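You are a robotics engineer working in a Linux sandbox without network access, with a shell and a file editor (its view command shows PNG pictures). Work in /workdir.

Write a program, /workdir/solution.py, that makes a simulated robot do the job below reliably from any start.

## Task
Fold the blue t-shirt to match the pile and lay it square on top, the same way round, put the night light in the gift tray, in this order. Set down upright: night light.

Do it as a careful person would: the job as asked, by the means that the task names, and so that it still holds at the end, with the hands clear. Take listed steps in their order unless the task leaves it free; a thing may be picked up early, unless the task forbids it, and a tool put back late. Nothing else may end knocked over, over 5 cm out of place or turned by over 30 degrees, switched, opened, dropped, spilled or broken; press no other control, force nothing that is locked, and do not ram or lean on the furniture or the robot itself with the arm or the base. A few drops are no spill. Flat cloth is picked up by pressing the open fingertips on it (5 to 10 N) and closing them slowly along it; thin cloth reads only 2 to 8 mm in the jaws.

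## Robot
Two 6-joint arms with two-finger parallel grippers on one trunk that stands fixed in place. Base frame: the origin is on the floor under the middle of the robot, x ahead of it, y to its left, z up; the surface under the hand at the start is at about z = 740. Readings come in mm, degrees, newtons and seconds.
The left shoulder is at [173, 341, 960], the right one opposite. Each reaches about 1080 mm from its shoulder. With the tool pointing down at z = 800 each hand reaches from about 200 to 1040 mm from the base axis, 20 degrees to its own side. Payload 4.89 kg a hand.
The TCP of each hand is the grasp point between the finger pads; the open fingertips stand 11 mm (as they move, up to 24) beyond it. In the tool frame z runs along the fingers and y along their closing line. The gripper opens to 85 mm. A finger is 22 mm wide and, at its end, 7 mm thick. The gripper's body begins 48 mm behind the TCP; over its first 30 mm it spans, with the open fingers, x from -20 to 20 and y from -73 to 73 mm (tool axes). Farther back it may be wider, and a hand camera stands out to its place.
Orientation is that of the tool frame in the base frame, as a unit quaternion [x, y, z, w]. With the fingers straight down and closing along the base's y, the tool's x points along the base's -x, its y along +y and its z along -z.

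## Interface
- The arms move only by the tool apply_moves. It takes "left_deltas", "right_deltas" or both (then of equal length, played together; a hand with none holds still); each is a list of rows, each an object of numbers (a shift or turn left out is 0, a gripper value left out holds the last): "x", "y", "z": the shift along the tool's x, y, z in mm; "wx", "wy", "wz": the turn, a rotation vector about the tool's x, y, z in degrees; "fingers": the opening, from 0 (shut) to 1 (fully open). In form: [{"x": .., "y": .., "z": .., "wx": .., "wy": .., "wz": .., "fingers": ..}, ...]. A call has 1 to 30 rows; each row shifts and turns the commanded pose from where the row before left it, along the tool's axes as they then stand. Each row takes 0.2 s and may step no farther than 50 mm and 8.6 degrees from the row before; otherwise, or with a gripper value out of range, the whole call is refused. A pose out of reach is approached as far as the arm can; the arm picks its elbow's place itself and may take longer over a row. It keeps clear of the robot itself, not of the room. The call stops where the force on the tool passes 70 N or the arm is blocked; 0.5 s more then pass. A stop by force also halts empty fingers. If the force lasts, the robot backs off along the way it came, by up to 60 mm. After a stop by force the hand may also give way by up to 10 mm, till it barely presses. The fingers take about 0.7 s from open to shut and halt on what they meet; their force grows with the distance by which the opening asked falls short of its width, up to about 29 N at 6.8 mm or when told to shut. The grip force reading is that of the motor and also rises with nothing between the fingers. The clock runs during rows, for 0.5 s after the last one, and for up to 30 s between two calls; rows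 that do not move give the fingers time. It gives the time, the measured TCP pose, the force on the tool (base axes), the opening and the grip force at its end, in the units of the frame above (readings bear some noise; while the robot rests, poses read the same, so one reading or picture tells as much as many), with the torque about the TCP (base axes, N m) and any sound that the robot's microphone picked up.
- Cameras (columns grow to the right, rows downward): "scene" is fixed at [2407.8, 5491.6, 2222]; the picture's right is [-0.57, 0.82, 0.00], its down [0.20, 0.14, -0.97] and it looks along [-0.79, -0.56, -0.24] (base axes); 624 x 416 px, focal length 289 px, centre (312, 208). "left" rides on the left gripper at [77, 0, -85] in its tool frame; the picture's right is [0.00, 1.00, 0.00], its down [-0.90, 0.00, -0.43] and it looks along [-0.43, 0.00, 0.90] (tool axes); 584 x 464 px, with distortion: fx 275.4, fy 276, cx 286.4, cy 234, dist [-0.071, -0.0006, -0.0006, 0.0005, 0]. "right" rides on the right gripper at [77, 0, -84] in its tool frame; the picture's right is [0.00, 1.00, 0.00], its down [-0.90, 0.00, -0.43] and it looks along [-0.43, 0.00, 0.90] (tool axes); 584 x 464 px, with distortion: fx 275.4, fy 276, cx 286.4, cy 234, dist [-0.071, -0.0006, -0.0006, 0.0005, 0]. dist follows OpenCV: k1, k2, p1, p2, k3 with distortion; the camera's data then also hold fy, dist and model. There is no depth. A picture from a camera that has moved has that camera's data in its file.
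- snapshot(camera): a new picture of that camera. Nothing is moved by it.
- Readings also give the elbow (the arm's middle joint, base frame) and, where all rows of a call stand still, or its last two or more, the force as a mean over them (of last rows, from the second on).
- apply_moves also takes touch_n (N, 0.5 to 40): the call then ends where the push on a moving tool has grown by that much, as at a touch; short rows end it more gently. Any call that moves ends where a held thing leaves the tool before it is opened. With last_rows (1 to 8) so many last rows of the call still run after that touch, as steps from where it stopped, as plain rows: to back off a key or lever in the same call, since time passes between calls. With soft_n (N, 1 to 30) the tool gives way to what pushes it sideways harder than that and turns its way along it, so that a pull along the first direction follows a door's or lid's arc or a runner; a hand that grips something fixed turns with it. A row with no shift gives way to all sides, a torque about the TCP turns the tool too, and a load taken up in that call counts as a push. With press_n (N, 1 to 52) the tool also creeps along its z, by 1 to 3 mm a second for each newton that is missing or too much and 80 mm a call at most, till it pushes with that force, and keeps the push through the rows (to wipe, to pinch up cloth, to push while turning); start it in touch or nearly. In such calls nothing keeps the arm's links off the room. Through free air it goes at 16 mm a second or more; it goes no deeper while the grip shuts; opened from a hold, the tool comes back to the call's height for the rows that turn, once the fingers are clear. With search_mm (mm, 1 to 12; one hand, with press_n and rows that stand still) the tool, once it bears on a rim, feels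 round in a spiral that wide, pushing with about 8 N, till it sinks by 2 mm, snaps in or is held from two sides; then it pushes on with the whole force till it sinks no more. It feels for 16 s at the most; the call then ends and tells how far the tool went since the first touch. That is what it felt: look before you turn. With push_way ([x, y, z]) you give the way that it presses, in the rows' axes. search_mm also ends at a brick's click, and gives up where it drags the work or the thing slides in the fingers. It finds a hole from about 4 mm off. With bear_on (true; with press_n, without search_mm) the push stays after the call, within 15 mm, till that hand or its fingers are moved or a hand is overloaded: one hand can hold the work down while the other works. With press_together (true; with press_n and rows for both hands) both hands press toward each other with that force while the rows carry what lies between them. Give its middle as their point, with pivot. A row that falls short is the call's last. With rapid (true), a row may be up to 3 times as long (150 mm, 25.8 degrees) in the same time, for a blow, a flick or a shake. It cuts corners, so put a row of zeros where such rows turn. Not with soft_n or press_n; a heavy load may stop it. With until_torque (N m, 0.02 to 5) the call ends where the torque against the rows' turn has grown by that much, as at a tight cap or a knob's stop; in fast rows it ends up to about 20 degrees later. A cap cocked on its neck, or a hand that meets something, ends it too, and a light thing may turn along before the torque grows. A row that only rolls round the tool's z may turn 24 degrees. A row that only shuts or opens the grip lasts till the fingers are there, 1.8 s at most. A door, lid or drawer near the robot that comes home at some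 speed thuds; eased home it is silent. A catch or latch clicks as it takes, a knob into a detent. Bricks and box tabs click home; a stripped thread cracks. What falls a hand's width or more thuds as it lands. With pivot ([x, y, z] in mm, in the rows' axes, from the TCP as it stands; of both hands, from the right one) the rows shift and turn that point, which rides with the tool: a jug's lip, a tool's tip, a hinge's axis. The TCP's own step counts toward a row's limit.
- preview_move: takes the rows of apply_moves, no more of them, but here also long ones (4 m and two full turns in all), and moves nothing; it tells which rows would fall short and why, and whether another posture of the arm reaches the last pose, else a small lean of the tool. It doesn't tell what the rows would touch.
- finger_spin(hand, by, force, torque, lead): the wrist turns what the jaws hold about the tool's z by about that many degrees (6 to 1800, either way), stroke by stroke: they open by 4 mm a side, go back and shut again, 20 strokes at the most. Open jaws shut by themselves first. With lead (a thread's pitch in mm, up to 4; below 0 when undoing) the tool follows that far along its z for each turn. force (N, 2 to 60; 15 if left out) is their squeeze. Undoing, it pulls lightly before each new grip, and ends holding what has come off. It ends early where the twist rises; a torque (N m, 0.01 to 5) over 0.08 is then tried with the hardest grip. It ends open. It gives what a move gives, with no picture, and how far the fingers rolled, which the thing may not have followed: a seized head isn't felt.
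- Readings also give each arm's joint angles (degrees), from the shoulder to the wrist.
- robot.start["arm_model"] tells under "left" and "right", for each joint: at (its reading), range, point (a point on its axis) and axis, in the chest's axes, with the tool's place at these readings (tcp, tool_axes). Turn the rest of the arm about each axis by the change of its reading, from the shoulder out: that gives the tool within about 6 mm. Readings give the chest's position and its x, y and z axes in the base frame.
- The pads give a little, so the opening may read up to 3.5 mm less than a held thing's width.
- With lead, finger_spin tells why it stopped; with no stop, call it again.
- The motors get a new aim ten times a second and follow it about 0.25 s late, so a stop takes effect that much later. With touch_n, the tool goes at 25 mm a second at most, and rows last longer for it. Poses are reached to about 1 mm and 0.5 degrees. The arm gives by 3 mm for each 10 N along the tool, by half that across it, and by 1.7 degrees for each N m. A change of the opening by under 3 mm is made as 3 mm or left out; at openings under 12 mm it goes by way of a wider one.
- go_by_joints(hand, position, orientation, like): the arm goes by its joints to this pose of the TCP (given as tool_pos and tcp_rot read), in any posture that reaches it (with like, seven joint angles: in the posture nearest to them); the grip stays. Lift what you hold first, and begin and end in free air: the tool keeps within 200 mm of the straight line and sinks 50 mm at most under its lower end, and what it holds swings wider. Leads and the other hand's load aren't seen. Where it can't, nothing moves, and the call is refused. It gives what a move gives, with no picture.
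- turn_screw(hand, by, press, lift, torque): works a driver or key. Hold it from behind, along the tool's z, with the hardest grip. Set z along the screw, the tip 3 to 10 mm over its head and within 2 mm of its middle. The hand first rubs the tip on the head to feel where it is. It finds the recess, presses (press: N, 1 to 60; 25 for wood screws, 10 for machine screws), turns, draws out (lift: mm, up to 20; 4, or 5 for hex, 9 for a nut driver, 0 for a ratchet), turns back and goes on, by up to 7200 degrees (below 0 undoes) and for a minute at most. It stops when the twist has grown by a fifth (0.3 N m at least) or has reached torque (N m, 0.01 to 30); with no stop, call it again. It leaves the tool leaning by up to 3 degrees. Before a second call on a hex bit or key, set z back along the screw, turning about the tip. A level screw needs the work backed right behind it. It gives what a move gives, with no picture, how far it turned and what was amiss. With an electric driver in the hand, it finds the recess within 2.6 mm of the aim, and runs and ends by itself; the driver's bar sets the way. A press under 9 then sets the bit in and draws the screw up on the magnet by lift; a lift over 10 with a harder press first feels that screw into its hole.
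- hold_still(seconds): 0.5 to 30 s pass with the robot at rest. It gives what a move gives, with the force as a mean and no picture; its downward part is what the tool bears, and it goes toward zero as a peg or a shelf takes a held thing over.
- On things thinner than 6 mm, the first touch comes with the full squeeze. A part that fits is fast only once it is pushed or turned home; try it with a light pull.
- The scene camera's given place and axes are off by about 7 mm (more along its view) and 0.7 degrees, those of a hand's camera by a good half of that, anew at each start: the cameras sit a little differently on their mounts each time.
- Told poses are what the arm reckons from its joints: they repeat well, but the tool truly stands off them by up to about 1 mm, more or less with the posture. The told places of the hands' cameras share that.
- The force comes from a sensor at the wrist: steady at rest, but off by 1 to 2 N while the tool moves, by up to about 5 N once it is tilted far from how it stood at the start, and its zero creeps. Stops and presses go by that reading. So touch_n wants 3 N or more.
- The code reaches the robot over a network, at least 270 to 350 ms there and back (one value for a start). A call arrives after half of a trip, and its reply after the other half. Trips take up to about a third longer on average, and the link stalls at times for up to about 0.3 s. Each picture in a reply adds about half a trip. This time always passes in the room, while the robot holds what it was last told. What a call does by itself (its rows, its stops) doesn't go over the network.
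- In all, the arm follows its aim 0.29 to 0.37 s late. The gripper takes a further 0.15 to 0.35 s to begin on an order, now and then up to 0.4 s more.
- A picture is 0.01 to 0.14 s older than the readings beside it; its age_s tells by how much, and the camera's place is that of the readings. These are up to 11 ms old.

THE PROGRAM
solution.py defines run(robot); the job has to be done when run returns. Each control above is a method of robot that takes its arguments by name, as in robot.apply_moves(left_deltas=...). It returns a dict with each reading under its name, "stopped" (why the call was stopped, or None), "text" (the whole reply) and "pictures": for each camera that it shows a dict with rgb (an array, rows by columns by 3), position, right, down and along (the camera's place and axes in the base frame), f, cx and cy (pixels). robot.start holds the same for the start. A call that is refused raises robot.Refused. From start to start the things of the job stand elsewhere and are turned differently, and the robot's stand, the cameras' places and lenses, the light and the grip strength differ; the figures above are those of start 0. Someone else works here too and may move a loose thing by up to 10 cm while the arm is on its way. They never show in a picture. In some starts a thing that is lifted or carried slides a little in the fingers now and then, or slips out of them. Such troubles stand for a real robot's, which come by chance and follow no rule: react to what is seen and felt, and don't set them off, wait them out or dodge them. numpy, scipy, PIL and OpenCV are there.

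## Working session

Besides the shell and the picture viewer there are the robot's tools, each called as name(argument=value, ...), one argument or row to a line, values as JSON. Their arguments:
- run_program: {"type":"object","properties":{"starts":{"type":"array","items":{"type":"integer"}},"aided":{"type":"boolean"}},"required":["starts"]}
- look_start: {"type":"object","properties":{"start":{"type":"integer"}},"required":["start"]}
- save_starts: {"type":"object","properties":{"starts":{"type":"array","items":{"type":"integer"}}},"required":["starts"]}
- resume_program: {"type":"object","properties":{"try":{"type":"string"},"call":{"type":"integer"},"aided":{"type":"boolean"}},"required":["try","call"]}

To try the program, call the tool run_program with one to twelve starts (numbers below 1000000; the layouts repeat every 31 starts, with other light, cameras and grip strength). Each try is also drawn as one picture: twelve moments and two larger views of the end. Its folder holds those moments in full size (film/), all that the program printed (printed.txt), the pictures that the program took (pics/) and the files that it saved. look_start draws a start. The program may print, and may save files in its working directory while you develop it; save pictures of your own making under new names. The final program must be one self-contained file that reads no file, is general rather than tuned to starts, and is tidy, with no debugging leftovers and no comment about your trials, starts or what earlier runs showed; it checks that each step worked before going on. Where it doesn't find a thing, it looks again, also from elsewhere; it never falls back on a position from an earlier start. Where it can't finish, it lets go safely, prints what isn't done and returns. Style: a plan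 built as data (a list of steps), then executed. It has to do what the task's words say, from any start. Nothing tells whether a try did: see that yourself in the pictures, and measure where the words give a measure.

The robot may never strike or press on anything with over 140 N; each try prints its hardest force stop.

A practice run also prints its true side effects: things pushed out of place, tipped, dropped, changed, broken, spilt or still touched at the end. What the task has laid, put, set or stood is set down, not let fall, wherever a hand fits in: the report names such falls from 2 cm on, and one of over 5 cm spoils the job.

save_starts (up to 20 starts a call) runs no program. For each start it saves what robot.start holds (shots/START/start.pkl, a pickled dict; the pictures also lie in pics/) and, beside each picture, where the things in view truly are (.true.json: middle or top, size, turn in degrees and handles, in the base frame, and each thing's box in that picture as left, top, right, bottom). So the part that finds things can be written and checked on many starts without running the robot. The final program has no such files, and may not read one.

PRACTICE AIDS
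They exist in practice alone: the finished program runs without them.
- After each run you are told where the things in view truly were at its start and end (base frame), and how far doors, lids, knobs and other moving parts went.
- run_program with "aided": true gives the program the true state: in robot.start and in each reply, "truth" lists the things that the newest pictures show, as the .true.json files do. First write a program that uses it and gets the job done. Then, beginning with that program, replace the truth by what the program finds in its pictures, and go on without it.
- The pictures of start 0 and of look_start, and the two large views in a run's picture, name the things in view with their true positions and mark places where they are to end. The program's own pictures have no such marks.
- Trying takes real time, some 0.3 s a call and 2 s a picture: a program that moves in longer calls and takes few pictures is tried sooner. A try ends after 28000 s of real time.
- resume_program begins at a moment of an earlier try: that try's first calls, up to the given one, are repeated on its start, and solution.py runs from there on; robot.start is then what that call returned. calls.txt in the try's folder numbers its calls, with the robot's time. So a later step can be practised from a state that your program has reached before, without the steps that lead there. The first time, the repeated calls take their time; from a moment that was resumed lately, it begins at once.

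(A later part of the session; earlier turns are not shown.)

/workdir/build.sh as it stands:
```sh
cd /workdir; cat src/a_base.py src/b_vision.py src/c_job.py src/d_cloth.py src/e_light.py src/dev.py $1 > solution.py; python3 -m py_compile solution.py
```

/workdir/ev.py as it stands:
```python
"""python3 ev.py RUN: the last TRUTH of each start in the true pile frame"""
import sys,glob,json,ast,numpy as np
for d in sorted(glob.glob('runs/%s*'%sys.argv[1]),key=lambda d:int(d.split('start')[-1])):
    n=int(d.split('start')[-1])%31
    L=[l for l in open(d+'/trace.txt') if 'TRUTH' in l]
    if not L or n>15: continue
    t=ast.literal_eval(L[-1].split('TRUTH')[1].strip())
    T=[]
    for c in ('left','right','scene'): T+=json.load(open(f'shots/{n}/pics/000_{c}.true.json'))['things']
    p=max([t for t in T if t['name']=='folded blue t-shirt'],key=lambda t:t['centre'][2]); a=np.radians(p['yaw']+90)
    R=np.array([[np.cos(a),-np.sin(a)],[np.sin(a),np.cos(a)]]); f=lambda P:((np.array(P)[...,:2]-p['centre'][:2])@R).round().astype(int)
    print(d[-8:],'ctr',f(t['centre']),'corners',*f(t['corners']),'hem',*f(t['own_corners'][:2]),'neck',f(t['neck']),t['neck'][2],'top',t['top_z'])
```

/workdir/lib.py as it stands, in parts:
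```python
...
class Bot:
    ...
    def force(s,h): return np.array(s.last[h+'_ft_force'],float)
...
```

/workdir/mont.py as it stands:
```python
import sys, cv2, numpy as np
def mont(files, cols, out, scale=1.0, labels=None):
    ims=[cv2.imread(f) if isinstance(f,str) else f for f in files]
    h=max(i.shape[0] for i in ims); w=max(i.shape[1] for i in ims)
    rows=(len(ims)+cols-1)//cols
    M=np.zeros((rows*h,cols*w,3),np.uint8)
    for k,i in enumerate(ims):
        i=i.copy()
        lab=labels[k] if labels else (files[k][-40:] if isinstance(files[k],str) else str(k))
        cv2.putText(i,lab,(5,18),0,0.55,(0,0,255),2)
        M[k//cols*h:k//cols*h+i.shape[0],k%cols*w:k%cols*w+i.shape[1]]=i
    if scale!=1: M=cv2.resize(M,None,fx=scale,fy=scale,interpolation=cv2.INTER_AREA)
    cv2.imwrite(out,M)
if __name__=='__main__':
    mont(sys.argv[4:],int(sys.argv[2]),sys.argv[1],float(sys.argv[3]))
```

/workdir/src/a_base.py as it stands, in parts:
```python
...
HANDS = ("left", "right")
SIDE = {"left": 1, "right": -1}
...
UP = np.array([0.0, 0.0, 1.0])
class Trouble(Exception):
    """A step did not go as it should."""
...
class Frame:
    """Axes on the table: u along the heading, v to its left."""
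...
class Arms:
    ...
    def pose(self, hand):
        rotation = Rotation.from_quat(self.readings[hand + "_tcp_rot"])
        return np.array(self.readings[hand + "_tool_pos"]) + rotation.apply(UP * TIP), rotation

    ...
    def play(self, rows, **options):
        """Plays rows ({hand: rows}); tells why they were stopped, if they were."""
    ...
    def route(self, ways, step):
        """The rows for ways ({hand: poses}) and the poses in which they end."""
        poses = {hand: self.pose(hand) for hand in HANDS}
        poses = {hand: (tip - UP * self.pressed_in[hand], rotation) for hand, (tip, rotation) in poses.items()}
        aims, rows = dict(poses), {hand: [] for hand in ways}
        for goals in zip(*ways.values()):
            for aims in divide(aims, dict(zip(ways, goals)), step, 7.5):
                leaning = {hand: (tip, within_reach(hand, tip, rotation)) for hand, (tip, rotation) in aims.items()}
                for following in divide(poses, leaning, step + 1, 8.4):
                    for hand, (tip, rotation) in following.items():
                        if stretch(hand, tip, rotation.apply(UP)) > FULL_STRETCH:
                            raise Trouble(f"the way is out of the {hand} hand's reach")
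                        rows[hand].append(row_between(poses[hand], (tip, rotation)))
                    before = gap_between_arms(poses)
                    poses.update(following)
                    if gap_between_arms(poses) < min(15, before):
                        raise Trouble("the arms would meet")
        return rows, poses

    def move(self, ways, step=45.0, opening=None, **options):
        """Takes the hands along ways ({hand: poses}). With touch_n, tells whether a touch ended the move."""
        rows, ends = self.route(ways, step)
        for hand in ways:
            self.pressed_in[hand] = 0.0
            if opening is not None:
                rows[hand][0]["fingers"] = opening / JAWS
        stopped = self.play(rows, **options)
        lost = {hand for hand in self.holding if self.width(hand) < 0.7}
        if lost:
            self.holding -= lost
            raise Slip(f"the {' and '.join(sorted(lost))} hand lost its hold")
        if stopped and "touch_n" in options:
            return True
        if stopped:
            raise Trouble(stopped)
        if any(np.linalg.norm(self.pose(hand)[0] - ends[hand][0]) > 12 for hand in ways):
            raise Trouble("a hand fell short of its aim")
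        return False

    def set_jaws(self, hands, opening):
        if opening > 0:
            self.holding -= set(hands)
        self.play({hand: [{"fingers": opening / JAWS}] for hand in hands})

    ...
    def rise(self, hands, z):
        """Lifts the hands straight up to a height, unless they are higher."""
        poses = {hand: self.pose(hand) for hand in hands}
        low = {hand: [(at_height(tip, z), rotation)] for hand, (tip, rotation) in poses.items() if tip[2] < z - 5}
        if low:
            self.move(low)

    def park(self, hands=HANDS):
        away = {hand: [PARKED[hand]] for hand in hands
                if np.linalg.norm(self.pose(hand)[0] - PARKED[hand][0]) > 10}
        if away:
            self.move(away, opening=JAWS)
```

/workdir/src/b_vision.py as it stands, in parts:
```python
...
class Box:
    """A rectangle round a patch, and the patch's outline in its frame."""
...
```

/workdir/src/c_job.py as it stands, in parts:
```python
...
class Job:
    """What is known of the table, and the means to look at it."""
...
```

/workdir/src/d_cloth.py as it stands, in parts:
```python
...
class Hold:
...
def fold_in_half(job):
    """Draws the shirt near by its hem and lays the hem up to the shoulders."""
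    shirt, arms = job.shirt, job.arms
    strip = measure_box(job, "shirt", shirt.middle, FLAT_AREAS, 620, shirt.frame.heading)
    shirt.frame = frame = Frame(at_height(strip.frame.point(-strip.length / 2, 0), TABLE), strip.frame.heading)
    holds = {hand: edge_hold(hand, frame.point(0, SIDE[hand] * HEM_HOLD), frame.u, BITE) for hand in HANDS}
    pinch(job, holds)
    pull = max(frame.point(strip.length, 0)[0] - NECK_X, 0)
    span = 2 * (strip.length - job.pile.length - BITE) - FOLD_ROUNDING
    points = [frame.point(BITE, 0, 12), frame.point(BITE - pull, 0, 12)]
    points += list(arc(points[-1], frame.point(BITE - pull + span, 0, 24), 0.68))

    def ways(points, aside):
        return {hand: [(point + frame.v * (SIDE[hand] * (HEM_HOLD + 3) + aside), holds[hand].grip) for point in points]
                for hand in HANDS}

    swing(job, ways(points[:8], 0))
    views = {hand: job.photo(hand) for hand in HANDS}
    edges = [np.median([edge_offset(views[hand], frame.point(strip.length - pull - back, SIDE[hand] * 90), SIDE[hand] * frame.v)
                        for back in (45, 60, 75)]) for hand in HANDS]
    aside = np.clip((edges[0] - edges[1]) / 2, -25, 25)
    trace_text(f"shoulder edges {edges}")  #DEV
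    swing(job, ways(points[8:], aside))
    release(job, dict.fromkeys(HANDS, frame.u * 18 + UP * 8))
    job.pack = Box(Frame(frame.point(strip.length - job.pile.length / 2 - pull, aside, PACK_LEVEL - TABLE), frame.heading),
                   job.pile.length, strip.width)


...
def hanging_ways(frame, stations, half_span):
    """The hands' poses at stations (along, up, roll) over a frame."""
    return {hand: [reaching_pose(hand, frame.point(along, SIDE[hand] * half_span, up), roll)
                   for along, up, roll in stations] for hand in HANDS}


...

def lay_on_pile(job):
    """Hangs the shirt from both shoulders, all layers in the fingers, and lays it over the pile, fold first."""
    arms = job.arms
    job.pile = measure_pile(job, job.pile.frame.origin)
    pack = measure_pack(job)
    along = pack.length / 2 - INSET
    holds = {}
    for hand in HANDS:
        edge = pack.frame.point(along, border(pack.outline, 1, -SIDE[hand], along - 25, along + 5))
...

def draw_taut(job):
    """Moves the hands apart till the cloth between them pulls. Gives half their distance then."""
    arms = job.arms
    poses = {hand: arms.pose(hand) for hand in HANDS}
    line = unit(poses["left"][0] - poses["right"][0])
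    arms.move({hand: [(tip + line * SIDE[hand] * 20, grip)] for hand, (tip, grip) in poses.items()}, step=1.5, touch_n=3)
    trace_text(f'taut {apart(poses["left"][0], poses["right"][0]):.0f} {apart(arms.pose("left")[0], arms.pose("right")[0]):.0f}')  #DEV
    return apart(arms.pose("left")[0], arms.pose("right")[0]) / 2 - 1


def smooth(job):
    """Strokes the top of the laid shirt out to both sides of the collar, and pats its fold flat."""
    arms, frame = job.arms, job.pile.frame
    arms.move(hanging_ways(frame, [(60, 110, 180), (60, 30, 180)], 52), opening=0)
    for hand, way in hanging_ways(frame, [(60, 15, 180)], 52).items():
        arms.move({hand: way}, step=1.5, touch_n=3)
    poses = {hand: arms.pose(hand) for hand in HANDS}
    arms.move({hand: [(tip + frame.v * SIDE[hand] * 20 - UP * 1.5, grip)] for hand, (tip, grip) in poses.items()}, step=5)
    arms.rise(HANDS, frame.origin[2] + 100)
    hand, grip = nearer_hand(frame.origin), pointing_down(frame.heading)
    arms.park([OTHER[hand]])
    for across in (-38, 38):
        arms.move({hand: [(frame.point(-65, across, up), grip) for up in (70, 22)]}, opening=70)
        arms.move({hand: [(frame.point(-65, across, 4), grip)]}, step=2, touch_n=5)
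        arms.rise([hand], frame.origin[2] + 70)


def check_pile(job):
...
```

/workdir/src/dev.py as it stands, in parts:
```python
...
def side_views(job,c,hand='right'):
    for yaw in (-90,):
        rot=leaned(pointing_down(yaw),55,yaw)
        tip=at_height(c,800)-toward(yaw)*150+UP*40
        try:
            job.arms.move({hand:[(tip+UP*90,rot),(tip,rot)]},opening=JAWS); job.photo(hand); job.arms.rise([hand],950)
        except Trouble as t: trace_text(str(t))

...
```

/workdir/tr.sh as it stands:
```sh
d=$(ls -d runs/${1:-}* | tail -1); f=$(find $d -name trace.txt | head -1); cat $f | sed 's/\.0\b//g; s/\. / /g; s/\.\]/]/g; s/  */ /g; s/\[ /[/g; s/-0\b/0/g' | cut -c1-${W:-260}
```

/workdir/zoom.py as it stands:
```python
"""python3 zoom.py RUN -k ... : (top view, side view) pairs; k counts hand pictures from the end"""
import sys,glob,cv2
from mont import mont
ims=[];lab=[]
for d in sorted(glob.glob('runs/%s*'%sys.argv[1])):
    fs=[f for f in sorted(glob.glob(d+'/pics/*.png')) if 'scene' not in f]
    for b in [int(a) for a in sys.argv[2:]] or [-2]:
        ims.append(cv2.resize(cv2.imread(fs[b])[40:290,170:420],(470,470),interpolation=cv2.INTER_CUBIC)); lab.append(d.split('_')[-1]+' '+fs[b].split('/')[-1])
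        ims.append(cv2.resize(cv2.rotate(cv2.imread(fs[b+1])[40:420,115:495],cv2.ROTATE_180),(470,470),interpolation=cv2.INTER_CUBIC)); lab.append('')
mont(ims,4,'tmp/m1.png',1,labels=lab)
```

```bash
cd /workdir; for s in 10 13 9 0; do echo "=== $s"; W=175 bash tr.sh 026_start$s/ | sed -n '/== lay/,/== bring/p' | grep -v -E "look|park|TRUTH|ring|rise|side_v" | cut -c1-150| head -40; done | sed 's/lay_on_pile/lay/; s/ g[0-9]*//g; s/stopped in.*//' | grep -v "left short 0"
```

```text
=== 10
 == lay the shirt on the pile
 pile Box(([635.9, -434.5, 775 ]), heading=9.8), length=240.1, width=217.2, outline=None)
 folded shirt ([736.9, -67 , 754 ]), heading=175.6) 243 x 207 fill 0.94
 201.5 r1171 pinch<lay | L [678 28 860] F[0 1 0] w50 | R [661 -152 859] F[0 0 0] w50.4 
 edge errors [-3, 0]
 204.1 r1180 pinch<lay | L [676 28 751] F[0 1 0] w50 | R [661 -150 750] F[0 0 1] w50.4 
 207.1 r1227 pinch<lay | L [676 26 742] F[-1 1 7] w50.4 | R [661 -148 743] F[-1 0 7] w50.4 {'press_n': 8} 
 210.5 r1325 pinch<lay | L [682 4 746] F[0 2 6] w7.2 | R [668 -127 747] F[0 0 6] w8 {'press_n': 8} 
 212.5 r1378 lay<<module> | L [697 2 799] F[-1 1 -2] w6.8 | R [681 -127 800] F[1 1 0] w7.6 
 raised hem [-51 27 -5] [-46 -38 -8] sleeves [39 54 -28] [51 -38 -29] neck [-54 -7 -32]
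 216.5 r1453 lay<<module> | L [802 -12 1009] F[0 0 -3] w6.4 | R [786 -140 1008] F[1 1 0] w7.6 
 219.6 r1519 draw_taut<lay | L [803 0 1009] F[0 -1 -3] w6.4 | R [785 -152 1007] F[1 2 0] w7.6 {'touch_n': 3} 
 taut 129 153
 taut hem [15 21 35] [2 -21 21] sleeves [6 37 -76] [10 -58 -73] neck [-52 -13 5]
 225.5 r1606 lay<<module> | L [493 -382 1009] F[0 -1 -2] w6.4 | R [516 -531 1010] F[1 2 0] w7.6 
 over hem [1 17 33] [13 -22 22] sleeves [8 36 -80] [5 -59 -74] neck [-50 -12 4]
 231 r1680 lay<<module> | L [679 -351 809] F[0 -2 -2] w6.4 | R [706 -498 810] F[0 3 0] w7.2 
 233 r1712 draw_taut<lay | L [678 -348 808] F[1 -3 -3] w6.4 | R [707 -501 809] F[0 4 0] w7.2 {'touch_n': 3} 
 taut 149 155
 234.2 r1733 lay<<module> | L [682 -348 796] F[0 -2 -2] w6.4 | R [708 -500 796] F[0 3 3] w7.2 
 236.6 r1763 set_jaws<release | L [682 -349 796] F[0 1 -3] w17.6 | R [708 -501 796] F[2 1 0] w18.4 
 238.3 r1780 release<lay | L [675 -314 895] F[0 1 -3] w17.6 | R [714 -536 895] F[1 0 0] w18.4 
 == smooth the shirt
 250.1 r1797 smooth<<module> | L [688 -371 798] F[0 0 -2] w0 | R [703 -475 804] F[1 1 0] w0 
 252.2 r1818 smooth<<module> | L [687 -372 794] F[0 1 -1] w0 {'touch_n': 3} 
 255 r1860 smooth<<module> | R [703 -475 794] F[1 1 2] w0 {'touch_n': 3} 
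 256.9 r1897 smooth<<module> | L [683 -352 792] F[0 0 -3] w0 | R [707 -495 794] F[1 3 4] w0 
 269.5 r1932 smooth<<module> | R [579 -483 798] F[0 0 0] w70.4 
 272.4 r1969 smooth<<module> | R [579 -484 786] F[0 0 3] w70.4 {'touch_n': 5} 
 275.5 r1994 smooth<<module> | R [565 -408 798] F[0 0 1] w70.4 
 278.5 r2032 smooth<<module> | R [566 -409 785] F[0 0 3] w70.4 {'touch_n': 5} 
 on pile [-114.4 -124.8] [123.6 99.3] of 120 109
=== 13
 == lay the shirt on the pile
 pile Box(([637.2, -473.5, 775 ]), heading=-3.4), length=239.9, width=216.2, outline=None)
 folded shirt ([741 , 0.5, 754 ]), heading=176.4) 243 x 208 fill 0.93
 226.8 r1283 pinch<lay | L [679 94 860] F[0 0 0] w50.4 | R [667 -83 860] F[1 -1 2] w50.4 
 edge errors [-3, 2]
 229.4 r1294 pinch<lay | L [679 93 750] F[0 0 0] w50.4 | R [666 -81 750] F[1 0 0] w50.4 
 232.4 r1361 pinch<lay | L [679 92 742] F[0 2 8] w51.2 | R [667 -80 742] F[1 -1 8] w50.8 {'press_n': 8} 
 235.2 r1430 pinch<lay | L [685 70 746] F[-1 1 7] w7.2 | R [672 -59 747] F[1 -2 5] w7.2 {'press_n': 8} 
 237.3 r1465 lay<<module> | L [699 67 799] F[0 -2 -1] w6.8 | R [687 -59 799] F[1 -1 0] w6.8 
 raised hem [-54 30 -1] [-52 -42 -7] sleeves [41 56 -29] [47 -49 -34] neck [-59 -6 -39]
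 241.3 r1564 lay<<module> | L [803 58 1009] F[0 -2 -1] w6.4 | R [791 -69 1009] F[1 -1 0] w6.8 
 244.6 r1623 draw_taut<lay | L [804 71 1009] F[0 -4 -1] w6.4 | R [791 -82 1010] F[1 1 1] w6.8 {'touch_n': 3} 
 taut 128 153
 taut hem [-4 26 41] [-19 -24 22] sleeves [2 49 -58] [5 -66 -61] neck [-62 -7 9]
 249.7 r1686 lay<<module> | L [510 -390 1008] F[0 -3 -1] w6.4 | R [499 -541 1010] F[2 1 1] w6.8 
 over hem [-3 24 39] [-18 -23 21] sleeves [4 49 -59] [6 -66 -62] neck [-63 -7 5]
 255.4 r1760 lay<<module> | L [700 -401 808] F[0 -5 -1] w6 | R [690 -554 809] F[0 1 1] w7.2 
 257.2 r1793 draw_taut<lay | L [699 -399 809] F[0 -6 -1] w6 | R [689 -556 808] F[1 2 1] w7.2 {'touch_n': 3} 
 taut 153 158
 258.6 r1815 lay<<module> | L [703 -399 795] F[-1 -5 0] w6 | R [693 -555 796] F[0 1 1] w7.2 
 261.2 r1844 set_jaws<release | L [703 -398 795] F[0 -2 -1] w18 | R [693 -555 796] F[1 -1 1] w18 
 263 r1860 release<lay | L [704 -363 895] F[0 -2 -1] w18 | R [691 -590 896] F[0 -2 1] w18 
 == smooth the shirt
 274.8 r1878 smooth<<module> | L [699 -424 801] F[0 -2 0] w0 | R [693 -530 804] F[1 -1 1] w0 
 277.3 r1921 smooth<<module> | L [700 -425 795] F[-1 -2 2] w0 {'touch_n': 3} 
 280.3 r1964 smooth<<module> | R [694 -529 794] F[0 -1 4] w0 {'touch_n': 3} 
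 282.3 r2003 smooth<<module> | L [701 -405 794] F[0 -4 2] w0 | R [692 -548 793] F[2 2 6] w0 
 294.6 r2043 smooth<<module> | R [570 -508 797] F[0 -1 0] w70.4 
 297.6 r2085 smooth<<module> | R [571 -507 784] F[0 0 4] w70.8 {'touch_n': 5} 
 300.8 r2108 smooth<<module> | R [574 -431 797] F[1 -1 1] w70.4 
 303.7 r2141 smooth<<module> | R [575 -432 784] F[0 0 4] w70.8 {'touch_n': 5} 
 on pile [-118.4 -114.3] [116.1 100.1] of 120 108
=== 9
 == lay the shirt on the pile
 pile Box(([600.2, -411 , 775 ]), heading=0), length=238.5, width=216, outline=None)
 folded shirt ([742.7, 61.2, 754 ]), heading=175.9) 243 x 208 fill 0.94
 207 r1190 pinch<lay | L [683 158 859] F[0 0 0] w50.5 | R [665 -24 859] F[0 0 1] w50.5 
 edge errors [-4, -1]
 209.9 r1201 pinch<lay | L [681 157 750] F[-1 1 0] w50.5 | R [666 -24 750] F[1 0 1] w50.5 
 212.9 r1258 pinch<lay | L [681 156 742] F[-1 1 8] w50.5 | R [666 -22 743] F[-1 1 8] w50.5 {'press_n': 8} 
 216.3 r1338 pinch<lay | L [688 134 746] F[-2 3 7] w6.1 | R [673 -1 747] F[0 -2 7] w6.8 {'press_n': 8} 
 218.4 r1378 lay<<module> | L [701 131 799] F[-2 1 -2] w4.9 | R [687 -1 800] F[-1 0 0] w6.5 
 raised hem [-57 29 -2] [-51 -39 -5] sleeves [41 63 -29] [51 -48 -36] neck [-57 -7 -32]
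 222.5 r1454 lay<<module> | L [807 120 1009] F[-3 1 -2] w4.6 | R [793 -12 1009] F[0 1 0] w6.5 
 225.3 r1515 draw_taut<lay | L [808 129 1009] F[-3 -1 -1] w4.6 | R [791 -22 1008] F[0 2 1] w6.5 {'touch_n': 3} 
 taut 133 152
 taut hem [5 10 33] [-13 -23 23] sleeves [0 52 -67] [11 -56 -73] neck [-49 -12 15]
 231.1 r1602 lay<<module> | L [469 -336 1008] F[-3 0 -1] w4.6 | R [466 -486 1011] F[0 2 0] w6.5 
 over hem [-1 8 29] [-9 -20 25] sleeves [-3 50 -73] [8 -57 -73] neck [-56 -9 10]
 236.4 r1674 lay<<module> | L [656 -336 807] F[-4 -2 0] w4.6 | R [658 -487 809] F[0 3 1] w6.5 
 238.6 r1703 draw_taut<lay | L [656 -333 807] F[-3 -4 -1] w4.6 | R [658 -490 808] F[0 4 1] w6.5 {'touch_n': 3} 
 taut 151 157
 239.8 r1721 lay<<module> | L [661 -333 796] F[-3 -3 0] w4.6 | R [661 -489 796] F[2 3 1] w6.5 
 241.8 r1749 set_jaws<release | L [662 -333 796] F[-2 1 -1] w18.2 | R [661 -489 795] F[1 0 1] w18.2 
 243.7 r1764 release<lay | L [662 -297 896] F[-2 1 -1] w18.2 | R [660 -525 897] F[0 0 1] w18.2 
 == smooth the shirt
 255.4 r1781 smooth<<module> | L [661 -359 803] F[-3 1 -1] w0 | R [660 -462 805] F[2 0 1] w0 
 258.2 r1809 smooth<<module> | L [660 -358 793] F[-2 1 1] w0 {'touch_n': 3} 
 261.1 r1842 smooth<<module> | R [660 -463 794] F[1 -1 4] w0 {'touch_n': 3} 
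 263.2 r1902 smooth<<module> | L [661 -338 792] F[-2 -2 2] w0 | R [660 -481 793] F[1 3 4] w0 
 275.2 r1943 smooth<<module> | R [535 -449 797] F[0 0 2] w69.9 
 278.1 r1986 smooth<<module> | R [536 -449 786] F[0 0 4] w69.9 {'touch_n': 5} 
 281.4 r2012 smooth<<module> | R [536 -373 797] F[1 0 2] w69.9 
 284.3 r2053 smooth<<module> | R [536 -373 785] F[1 1 5] w69.9 {'touch_n': 5} 
 on pile [-111.8 -106.5] [122.2 112.5] of 119 108
=== 0
 == lay the shirt on the pile
 pile Box(([586.4, -353.3, 775 ]), heading=-2.3), length=240.4, width=218.2, outline=None)
 folded shirt ([742.5, 71.1, 754 ]), heading=176.5) 245 x 213 fill 0.93
 204.5 r1269 pinch<lay | L [679 167 859] F[0 0 -1] w50 | R [668 -18 859] F[0 1 0] w50 
 edge errors [-1, 1]
 208.1 r1296 pinch<lay | L [679 166 750] F[0 0 0] w50 | R [667 -18 750] F[0 0 0] w50 
 211.1 r1353 pinch<lay | L [680 166 742] F[-1 0 7] w50.5 | R [667 -16 742] F[-1 0 9] w50.8 {'press_n': 8} 
 213.9 r1418 pinch<lay | L [686 145 746] F[1 1 6] w7.3 | R [674 6 746] F[0 -1 8] w7.6 {'press_n': 8} 
 215.7 r1452 lay<<module> | L [700 140 800] F[0 -2 -1] w6.8 | R [687 6 799] F[0 1 1] w6.8 
 raised hem [-52 32 -3] [-51 -35 -6] sleeves [43 58 -37] [47 -47 -38] neck [-57 4 -38]
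 219.7 r1543 lay<<module> | L [805 132 1011] F[0 -2 -2] w6.5 | R [792 -5 1011] F[1 2 1] w6.5 
 223.2 r1611 draw_taut<lay | L [806 147 1010] F[0 -4 -2] w6.5 | R [791 -20 1010] F[0 4 1] w6.5 {'touch_n': 3} 
 taut 138 167
 taut hem [4 31 35] [-16 -36 32] sleeves [18 47 -87] [6 -57 -71] neck [-50 3 16]
 228.4 r1682 lay<<module> | L [457 -267 1011] F[0 -3 -1] w6.5 | R [448 -428 1012] F[0 3 1] w6.5 
 over hem [2 29 35] [-12 -33 31] sleeves [21 46 -90] [7 -58 -71] neck [-53 3 12]
 233.6 r1762 lay<<module> | L [649 -273 809] F[0 -5 -1] w6.5 | R [640 -440 808] F[1 4 1] w6.5 
 235.6 r1796 draw_taut<lay | L [648 -270 808] F[0 -6 -1] w6.5 | R [640 -442 808] F[1 5 1] w6.5 {'touch_n': 3} 
 taut 167 172
 236.8 r1814 lay<<module> | L [652 -270 796] F[0 -6 -1] w6.5 | R [644 -441 796] F[0 4 2] w6.5 
 238.3 r1834 set_jaws<release | L [653 -270 797] F[0 -2 0] w18.4 | R [644 -442 796] F[0 1 1] w18.4 
 240.2 r1848 release<lay | L [654 -235 898] F[0 -2 0] w18.4 | R [643 -478 897] F[1 1 0] w18.4 
 == smooth the shirt
 251.8 r1865 smooth<<module> | L [648 -304 805] F[0 -1 -1] w0 | R [643 -408 804] F[1 1 2] w0 
 254.9 r1909 smooth<<module> | L [648 -304 793] F[0 -1 2] w0 {'touch_n': 3} 
 257.8 r1952 smooth<<module> | R [644 -408 794] F[1 2 2] w0 {'touch_n': 3} 
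 259.7 r1989 smooth<<module> | L [649 -285 793] F[1 -5 2] w0 | R [642 -427 793] F[1 4 3] w0 
 271.4 r2027 smooth<<module> | R [520 -388 796] F[0 0 1] w70.7 
 274.1 r2066 smooth<<module> | R [521 -389 785] F[-1 0 4] w70.7 {'touch_n': 5} 
 277.3 r2090 smooth<<module> | R [523 -312 797] F[0 1 0] w70.7 
 280.2 r2123 smooth<<module> | R [523 -313 785] F[0 1 3] w71.3 {'touch_n': 5} 
 on pile [-116.7 -113.7] [119.7 114.4] of 120 109
```

```bash
cd /workdir; ls runs/026_start0/pics/*.png | sed 's/.*\///; s/.png//' | tr '\n' ' '; W=230 bash tr.sh 026_start6/ | sed -n '/== smooth/,/== bring/p' | head -14; python3 - <<'E'
import cv2,glob,sys
from mont import mont
ims=[];lab=[]
for s in (0,9):
    fs=sorted(glob.glob(f'runs/026_start{s}/pics/*.png')); n=[int(f.split('/')[-1][:3]) for f in fs]
    sel=[f for f,k in zip(fs,n) if 123<k<140]
    ims+=sel[-6:]; lab+=[f[9:] for f in sel[-6:]]
mont(ims,6,'tmp/m1.png',.56,labels=lab)
E
```

```text
000_left 000_right 000_scene 002_left 003_right 007_left 010_left 014_right 017_right 020_right 022_right 026_left 029_left 030_right 034_left 036_left 039_left 043_right 044_left 056_left 059_left 063_left 064_right 076_left 078_left 082_left 083_right 089_left 090_right 098_left 100_left 108_left 111_right 114_right 117_left 121_left 122_right 128_left 129_right 133_left 134_right 136_left 137_right 162_right 164_right 168_left 169_right 172_right 175_left 178_left 180_left 190_left 193_right 197_left 200_right 202_right 207_right 213_right 215_right 217_right  == smooth the shirt
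 left short 0 inward -93 lean 49
 left short 0 inward -93 lean 49
 240.4 r1770 smooth<<module> | L [625 -445 801] F[1 0 0] w0 g18 | R [623 -550 804] F[0 2 1] w0 g18 
 left short 0 inward -93 lean 50
 242.7 r1797 smooth<<module> | L [626 -446 794] F[2 0 3] w0 g17 {'touch_n': 3} stopped in row 8 (left hand): the force on the tool changed by as much as was asked; the commanded pose now lies on the row's line, as far along as the
 245.7 r1834 smooth<<module> | R [624 -550 795] F[0 2 3] w0 g17 {'touch_n': 3} stopped in row 10 (right hand): the force on the tool changed by as much as was asked; the commanded pose now lies on the row's line, as far along as t
 247.6 r1872 smooth<<module> | L [627 -426 794] F[3 -1 2] w0 g18 | R [623 -569 794] F[1 4 4] w0 g18 
 248.9 r1893 rise<smooth | L [627 -426 873] F[2 0 0] w0 g18 | R [623 -570 874] F[0 1 0] w0 g18 
 254 r1899 park<smooth | L [480 430 1019] F[1 0 0] w84.8 g0 
 260 r1911 smooth<<module> | R [500 -535 795] F[0 1 2] w70.8 g0 
 262.6 r1951 smooth<<module> | R [500 -535 784] F[-1 2 5] w70.3 g1 {'touch_n': 5} stopped in row 9 (right hand): the force on the tool changed by as much as was asked; the commanded pose now lies on the row's line, as far along as
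 264 r1970 rise<smooth | R [501 -534 843] F[-1 0 0] w70.3 g0 stopped in row 2 (right hand): the held thing left the tool; the commanded pose is now the measured one
 265.7 r1972 set_jaws<let_go | L [480 430 1019] F[0 0 0] w60 g0 | R [501 -534 843] F[-1 1 0] w60.4 g0 
```

View /workdir/tmp/m1.png

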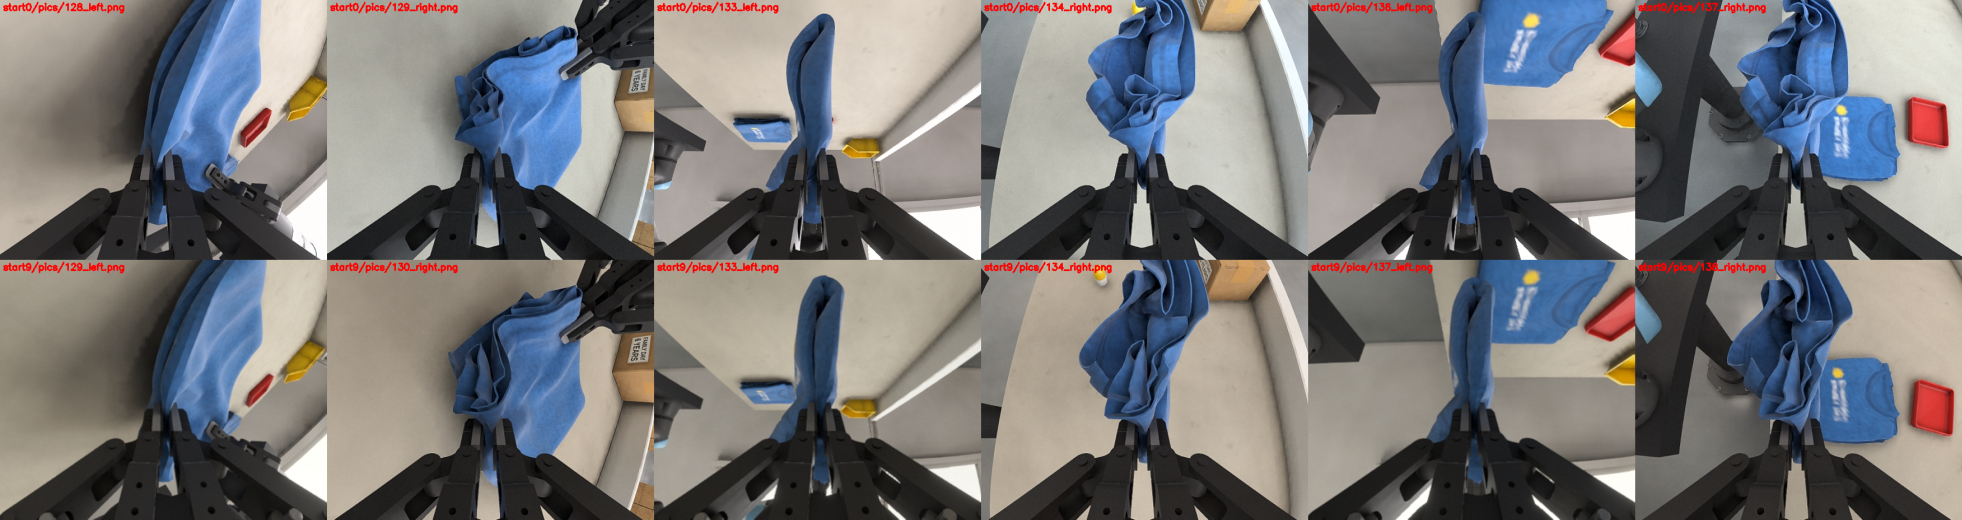

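```bash
cd /workdir; python3 - <<'E'
p='src/d_cloth.py'; s=open(p).read()
old=s[s.index('def smooth('):s.index('    arms.rise(HANDS, frame.origin[2] + 100)')]
s=s.replace(old,'''def smooth(job):
    """Strokes the top of the laid shirt out to both sides of the collar, and pats its fold flat."""
    arms, frame = job.arms, job.pile.frame
    arms.move(hanging_ways(frame, [(SM_U, 110, 180), (SM_U, 28, 180)], 47), opening=0)
    arms.bear_down(4.5)
    arms.shift({hand: frame.v * SIDE[hand] * 19 for hand in HANDS}, step=5)
''')
s=s.replace("def draw_taut(","SM_U = 80\n\n\ndef draw_taut(")
open(p,'w').write(s)
p='src/a_base.py'; s=open(p).read()
s=s.replace('''    def set_jaws(self''','''    def shift(self, shifts, **options):
        """Moves the hands by {hand: shift}."""
        poses = {hand: self.pose(hand) for hand in shifts}
        return self.move({hand: [(tip + shifts[hand], rotation)] for hand, (tip, rotation) in poses.items()}, **options)

    def bear_down(self, force):
        """Lowers both hands in small steps till each bears on what is under it with that force."""
        def pushes():
            self.play({hand: [{}] * 2 for hand in HANDS})
            return np.array([self.readings[hand + "_ft_force"][2] for hand in HANDS])

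        free, missing = pushes(), np.full(2, force)
        for _ in range(12):
            self.shift(dict(zip(HANDS, np.outer(missing, -UP) * 0.55)))
            missing = force - pushes() + free
            if np.abs(missing).max() < 0.8:
                return
        raise Trouble("the hands find nothing firm to bear on")

    def set_jaws(self''')
s=s.replace('''        if stopped and "touch_n" in options:
            return True
''','''        if stopped and "left the tool" in stopped and not self.holding:
            return self.move({hand: way[-1:] for hand, way in ways.items()}, step, **options)
        if stopped and "touch_n" in options:
            return True
''')
s=s.replace("< min(15, before)","< min(22, before)")
open(p,'w').write(s)
E
cat > x7.py <<'E'
def run(robot):
    job=Job(robot); arms=job.arms
    job.mounts={k:np.array(v) for k,v in zip(HANDS,MOUNTS)}
    job.pile=Box(Frame(np.array(PILE+[775.]),-2.3),239,216); F=job.pile.frame
    job.arms.park()
    smooth(job)
    check_pile(job); side_views(job,job.pile.frame.origin)
MOUNTS=[[0.2,0.4,0.2,4.8,2.2,4.5],[0.4,0.1,0.1,0.5,3.6,4]]; PILE=[586.4,-353.3]
E
bash build.sh x7.py; grep -n -E " 2(4|5)[0-9]\.[0-9] s" runs/026_start0/calls.txt
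```

```text
114:114 240.2 s apply_moves
115:115 245.8 s apply_moves
116:116 251.8 s apply_moves
117:117 254.9 s apply_moves
118:118 257.8 s apply_moves
119:119 259.7 s apply_moves
```

resume_program(
  try="026_start0",
  call=115,
  aided=true,
)

```text
start 0: the program ran to its end; ended at 305 s after 31 calls; force stops 0; side effects: none; picture: runs/027_start0/film.png
truly, at the start (base frame, mm): blue t-shirt middle [727.0, 82.0, 742.0], its own corners (two of the hem, then the upper outer ends) [[469.0, -103.0, 742.0], [466.0, 262.0, 743.0], [852.0, 357.0, 743.0], [856.0, -191.0, 743.0]], the middle of its top edge [951.0, 84.0, 742.0], 100% lying open; night light middle [779.0, 488.0, 768.0], turned -94.0 degrees; works tray top [816.0, -315.0, 744.0], turned -102.0 degrees; folded blue t-shirt middle [588.0, -352.0, 771.0], turned -92.0 degrees; folded blue t-shirt middle [585.0, -362.0, 750.0], turned -95.0 degrees
truly, at the end (base frame, mm): blue t-shirt middle [575.0, -358.0, 793.0], its own corners (two of the hem, then the upper outer ends) [[697.0, -323.0, 791.0], [692.0, -406.0, 791.0], [559.0, -315.0, 788.0], [568.0, -411.0, 801.0]], the middle of its top edge [671.0, -357.0, 788.0], 28% lying open; night light middle [779.0, 488.0, 768.0], turned -94.0 degrees; works tray top [816.0, -315.0, 744.0], turned -102.0 degrees; folded blue t-shirt middle [588.0, -352.0, 771.0], turned -92.0 degrees; folded blue t-shirt middle [585.0, -362.0, 750.0], turned -95.0 degrees; gift tray middle [816.0, -315.0, 751.0], turned -102.0 degrees
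```

```bash
cd /workdir; W=200 bash tr.sh 027 | grep -v -E "joints|short" | tail -42; python3 zoom.py 027 -2; python3 ev.py 027
```

```text
 251.8 r1145 smooth<<module> | L [668 -309 802] F[0 -1 -1] w0 g23 | R [663 -404 802] F[1 1 2] w0 g23 
 253.2 r1158 pushes<bear_down | L [668 -309 801] F[0 -2 -1] w0 g22 | R [663 -404 803] F[0 2 2] w0 g23 
 254.4 r1169 shift<bear_down | L [668 -309 799] F[0 -2 0] w0 g23 | R [664 -404 800] F[0 1 2] w0 g24 
 255.8 r1179 pushes<bear_down | L [668 -309 799] F[0 -2 0] w0 g22 | R [664 -404 800] F[0 2 2] w0 g24 
 257 r1186 shift<bear_down | L [668 -309 798] F[0 -2 0] w0 g23 | R [663 -404 797] F[0 2 2] w0 g24 
 258.4 r1195 pushes<bear_down | L [668 -309 797] F[0 -2 0] w0 g23 | R [663 -404 797] F[0 2 2] w0 g23 
 259.6 r1203 shift<bear_down | L [668 -309 796] F[0 -2 -1] w0 g22 | R [664 -404 795] F[1 2 2] w0 g24 
 261 r1210 pushes<bear_down | L [668 -309 796] F[0 -2 -1] w0 g23 | R [663 -404 795] F[1 2 3] w0 g23 
 262.1 r1217 shift<bear_down | L [668 -309 793] F[0 -2 0] w0 g23 | R [663 -404 794] F[1 2 4] w0 g23 
 263.5 r1226 pushes<bear_down | L [668 -309 793] F[0 -2 0] w0 g23 | R [663 -404 794] F[1 2 4] w0 g23 
 264.7 r1233 shift<bear_down | L [668 -309 792] F[0 -2 2] w0 g23 | R [664 -404 792] F[1 2 4] w0 g24 
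 266.1 r1242 pushes<bear_down | L [668 -309 792] F[0 -3 2] w0 g22 | R [663 -404 792] F[1 2 4] w0 g23 
 267.3 r1250 shift<bear_down | L [668 -309 792] F[0 -3 2] w0 g22 | R [664 -405 792] F[1 2 5] w0 g24 
 268.7 r1260 pushes<bear_down | L [668 -309 792] F[0 -3 2] w0 g23 | R [664 -405 792] F[1 2 5] w0 g23 
 269.9 r1269 shift<bear_down | L [668 -309 792] F[0 -3 3] w0 g23 | R [664 -405 791] F[1 2 6] w0 g23 
 271.3 r1279 pushes<bear_down | L [668 -309 792] F[1 -3 4] w0 g22 | R [664 -405 791] F[1 2 6] w0 g24 
 273.1 r1295 shift<smooth | L [668 -292 792] F[0 -6 4] w0 g23 | R [662 -422 791] F[1 6 7] w0 g23 
 274.4 r1307 rise<smooth | L [668 -291 873] F[1 -2 -1] w0 g23 | R [663 -423 874] F[1 2 0] w0 g24 
 278.8 r1310 park<smooth | L [481 430 1020] F[1 0 0] w84.8 g0 
 284.7 r1317 smooth<<module> | R [520 -389 797] F[0 1 1] w69.9 g0 
 287.3 r1335 smooth<<module> | R [520 -389 786] F[0 0 4] w70.5 g1 {'touch_n': 5} stopped in row 9 (right hand): the force on the tool changed by as much as was asked; the commanded pose now lies on th
 288.7 r1343 rise<smooth | R [520 -389 844] F[0 0 1] w69.9 g0 
 290.5 r1348 smooth<<module> | R [523 -313 797] F[0 0 1] w69.9 g0 
 293.4 r1370 smooth<<module> | R [523 -313 785] F[1 0 4] w70.5 g1 {'touch_n': 5} stopped in row 10 (right hand): the force on the tool changed by as much as was asked; the commanded pose now lies on t
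 294.8 r1379 rise<smooth | R [522 -313 844] F[0 0 0] w69.9 g0 
 296 r1380 rise<look | R [522 -313 871] F[0 0 1] w69.9 g0 
 298 r1381 look<find | R [643 -353 1050] F[0 1 0] w84.8 g0 
 on pile [-116.1 -116.1] [121.2 114.4] of 120 108
 TRUTH {'centre': [575, -358, 793], 'corners': [[706, -268, 782], [481, -249, 797], [471, -449, 790], [689, -473, 775]], 'top_z': 814, 'own_corners': [[697, -323, 791], [692, -406, 791], [559, -315, 7
 ring 0 0
 303.2 r1387 side_views<<module> | R [588 -202 840] F[0 0 0] w84.8 g0 
 305.3 r1390 rise<side_views | R [587 -202 950] F[0 0 -1] w84.8 g0 
7_start0 ctr [-13  -6] corners [115  88] [-111   99] [-114 -101] [ 105 -117] hem [108  33] [106 -50] neck [83 -2] 788 top 814
```

View /workdir/tmp/m1.png

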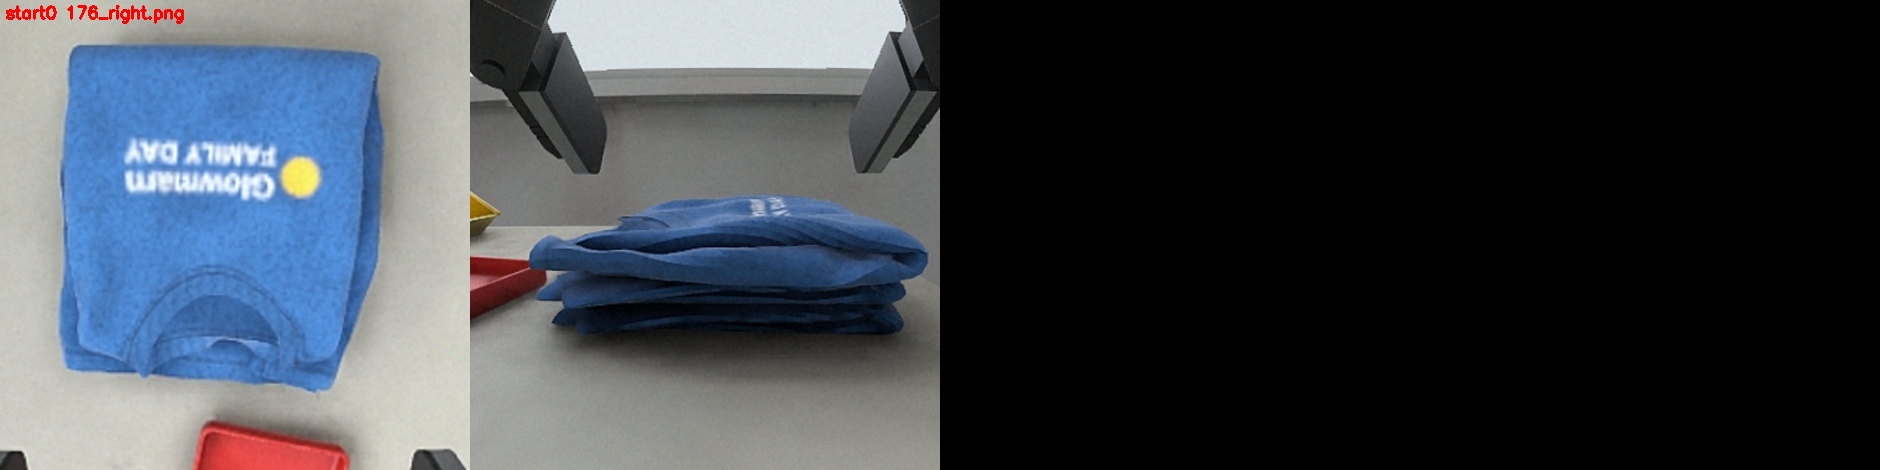

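```bash
cd /workdir; for s in 0 1 2 4 5 6 9 10 11 12 13 14; do echo "== $s: $(bash tr.sh 026_start$s/ | grep -E '^ (light|dome|tray|under|inside|shoulder|edge err|mounts)' | sed 's/mounts.*agreeing/agree/; s/ 776 *\]/]/; s/ 760 *\]/]/; s/\.[0-9]\([] ]\)/\1/g; s/edge errors/e/; s/shoulder edges/sh/' | tr -d '\n')"; done; W=170 bash tr.sh 026_start1/ | sed -n '/== bring/,$p' | sed 's/stopped in.*/STOP/'
```

```text
== 0:  agree 1.00 light [777 492] light [777 492] e [4, 0] e [2, 0] e [-5, -1] sh [-10, 23] e [-1, 1] tray [816 -314] -12 light [777 492] dome [777 491] 845 dome [778 491] 986 light [819 4] tray [816 -314] -12 light [819 4] dome [819 1] 701 dome [820 0] 925 under 40 1.00 tray [816 -314] -12 light [814 -312] inside -53 light [815 -312]
== 1:  agree 1.00 light [809 434] light [809 434] e [3, 1] e [4, 1] e [-3, -1] sh [7, 5] e [-2, 1] tray [936 -508] -6 light [808 436] dome [808 437] 831 dome [808 437] 991 light [819 3] tray [937 -508] -6 light [820 3] dome [821 0] 838 dome [822 0] 988 under 40 1.00 tray [936 -508] -6 light [936 -508] inside -54 light [936 -508]
== 2:  agree 1.00 light [787 386] light [787 386] e [2, 0] e [2, 2] e [-4, -2] sh [13, 5] e [1, -2] tray [848 -422] 32 light [787 386] dome [785 388] 867 dome [785 388] 1010 light [820 0] tray [848 -422] 32 light [820 0] dome [819 0] 829 dome [820 -1] 1053 under 42 1.00 tray [848 -422] 32 light [848 -420] inside -53 light [848 -421]
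== 4:  agree 0.99 light [686 376] light [687 375] e [1, 0] e [3, 2] e [-6, -3] sh [8, -1] e [-1, -1] tray [928 -357] 4 light [686 376] dome [685 377] 863 dome [685 377] 991 light [822 0] tray [928 -357] 4 light [821 0] dome [822 0] 829 dome [822 0] 976 under 41 1.00 tray [928 -357] 4 light [929 -355] inside -54 light [928 -355]
== 5:  agree 1.00 light [704 343] light [704 343] e [6, 3] e [5, 1] e [-1, -1] sh [-6, 20] e [-4, 3] tray [912 -490] -14 light [704 343] dome [701 345] 857 dome [701 345] 990 light [819 0] tray [912 -490] -14 light [819 0] dome [819 -1] 868 dome [819 -2] 1022 under 44 1.00 tray [912 -490] -14 light [914 -488] inside -53 light [914 -488]
== 6:  agree 0.99 light [574 304] light [574 305] e [5, 2] e [6, 1] e [-3, -1] sh [2, 6] e [-4, 1] tray [914 -490] -24 light [574 305] dome [573 306] 868 dome [573 307] 980 light [820 -1] tray [914 -490] -24 light [820 -1] dome [820 -1] 780 dome [820 -2] 956 under 40 1.00 tray [913 -490] -24 light [913 -488] inside -54 light [913 -488]
== 9:  agree 0.99 light [650 460] light [650 460] e [6, 1] e [7, 3] e [-4, -2] sh [11, -5] e [-4, -1] tray [832 -438] -17 light [650 460] dome [648 462] 880 dome [649 462] 999 light [819 0] tray [832 -438] -17 light [818 0] dome [818 0] 855 dome [819 0] 1012 under 41 1.00 tray [833 -437] -17 light [835 -437] inside -52 light [834 -436]
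== 10:  agree 1.00 light [827 359] light [827 359] e [4, 4] e [4, 2] e [-3, -2] sh [4, 6] e [-3, 0] tray [938 -429] 14 light [827 359] dome [826 359] 870 dome [826 360] 997 light [820 0] tray [938 -429] 14 light [819 0] dome [818 1] 854 dome [819 1] 1017 under 44 1.00 tray [938 -429] 14 light [941 -425] inside -51 light [941 -425]
== 11:  agree 1.00 light [730 355] light [730 355] e [3, 3] e [3, 1] e [-3, -3] sh [2, 3] e [-2, 0] tray [863 -431] 5 light [730 355] dome [729 357] 904 dome [729 357] 1043 light [819 0] tray [863 -431] 5 light [819 0] dome [819 -1] 856 dome [820 -1] 1002 under 40 1.00 tray [863 -431] 5 light [866 -429] inside -51 light [866 -429]
== 12:  agree 1.00 light [920 175] dome [920 176] 908 dome [920 176] 999 light [914 307]
== 13:  agree 0.98 light [850 273] dome [850 273] 843 dome [850 273] 965 light [844 402] e [1, 1] e [0, 3] e [-1, 0] sh [19, -8] e [-3, 2] tray [880 -489] 20 light [843 403] dome [843 404] 881 dome [897 383] 1344 dome [898 383] 1017 light [818 0] tray [880 -489] 20 light [818 0] dome [819 0] 826 dome [820 0] 964 under 40 1.00 tray [880 -489] 20 light [881 -487] inside -53 light [879 -486]
== 14:  agree 0.99 light [724 465] light [723 465] e [3, 1] e [5, 3] e [-1, 1] sh [-9, 15] e [-5, 0] tray [876 -457] -20 light [724 465] dome [723 465] 826 dome [724 465] 986 light [817 2] tray [876 -457] -21 light [820 1] dome [817 1] 706 dome [817 0] 883 under 40 1.00 tray [876 -457] -20 light [874 -452] inside -51 light [875 -453]
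 == bring the night light within reach
 302.8 r2187 overviews<find_anywhere | L [560 240 1180] F[0 0 0] w85.1 g0 | R [560 -240 1180] F[0 0 0] w85.1 g0 
 306.4 r2193 overviews<find_anywhere | L [639 380 1150] F[1 -1 0] w85.1 g0 | R [640 -380 1150] F[0 0 0] w85.1 g0 
 310.2 r2198 park<look | L [480 431 1021] F[0 -1 0] w85.1 g0 
 313.1 r2201 look<find | R [929 -500 948] F[0 0 0] w85.1 g0 
 tray [936.9 -508.5 760 ] -6
 317.3 r2207 park<look | R [480 -429 1018] F[0 0 1] w85.1 g0 
 320.1 r2209 look<find | L [860 436 917] F[0 0 1] w85.1 g0 
 light [808.4 436.3 776 ]
 322.9 r2212 take_light<shift_light | L [808 437 880] F[0 0 1] w85.1 g0 
 dome [808 437.1 776 ] 831
 325.1 r2214 take_light<shift_light | L [808 437 815] F[0 0 1] w85.1 g0 
 dome [808.3 437.2 776 ] 991
 329.5 r2218 take_light<shift_light | L [808 437 751] F[0 -1 1] w85.1 g0 {'touch_n': 6} 
 331.9 r2220 set_jaws<take_light | L [808 437 751] F[0 -1 1] w39.2 g43 
 336.2 r2224 shift_light<hand_light_over | L [820 0 761] F[0 -1 0] w39.2 g43 
 337.6 r2226 set_down<shift_light | L [821 0 755] F[0 0 1] w39.2 g43 {'touch_n': 4} 
 339.9 r2228 set_down<shift_light | L [820 0 751] F[1 0 1] w39.2 g42 {'touch_n': 4} STOP
 341.5 r2229 set_jaws<set_down | L [820 0 751] F[0 0 0] w57 g0 
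 343.2 r2230 rise<set_down | L [821 0 870] F[0 0 0] w57 g0 
 345 r2232 look<find | L [841 19 924] F[0 0 0] w84.7 g0 
 light [819.8 3.7 776 ]
 == stand the night light in the tray
 349.6 r2236 park<look | L [479 430 1020] F[1 0 1] w84.7 g0 
 353.7 r2239 look<find | R [935 -503 949] F[0 0 1] w85.1 g0 
 tray [937.2 -508.4 760 ] -6
 357.9 r2243 park<look | R [480 -430 1020] F[0 0 0] w85.1 g0 
 361.6 r2246 look<find | L [840 23 923] F[0 0 0] w84.7 g0 
 light [820.1 3.9 776 ]
 366 r2251 park<take_light | L [478 428 1018] F[0 0 1] w84.7 g0 
 369.9 r2254 take_light<put_light_in_tray | R [819 4 880] F[0 0 0] w85.1 g0 
 dome [821.8 0.5 776 ] 838
 372.2 r2257 take_light<put_light_in_tray | R [822 0 816] F[0 0 0] w85.1 g0 
 dome [822.5 0 776 ] 988
 376.6 r2261 take_light<put_light_in_tray | R [823 0 750] F[0 0 0] w85.1 g0 {'touch_n': 6} 
 379.6 r2264 set_jaws<take_light | R [823 1 750] F[0 -1 3] w39.2 g42 
 384.8 r2270 put_light_in_tray<<module> | R [936 -509 779] F[0 0 1] w39.2 g42 
 under 40 1.00
 387.4 r2273 set_down<put_light_in_tray | R [936 -509 759] F[0 -1 0] w39.2 g43 {'touch_n': 4} 
 389.6 r2276 set_down<put_light_in_tray | R [936 -509 754] F[0 0 1] w39.2 g42 {'touch_n': 4} STOP
 391.5 r2278 set_jaws<set_down | R [936 -509 754] F[-1 0 1] w57 g0 
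 393.1 r2280 rise<set_down | R [936 -509 869] F[0 0 0] w57 g0 
 395.2 r2281 look<find | R [936 -504 949] F[0 0 0] w84.7 g0 
 tray [936.9 -508.7 760 ] -6
 397.2 r2283 look<find | R [945 -504 926] F[0 0 2] w84.7 g0 
 light [936.2 -508.3 776 ]
 inside -54
 399.2 r2286 look<find | R [947 -504 926] F[-1 0 1] w84.7 g0 
 light [936.4 -508.2 776 ]
 404.2 r2290 park<<module> | R [481 -430 1022] F[0 0 1] w84.7 g0 
```

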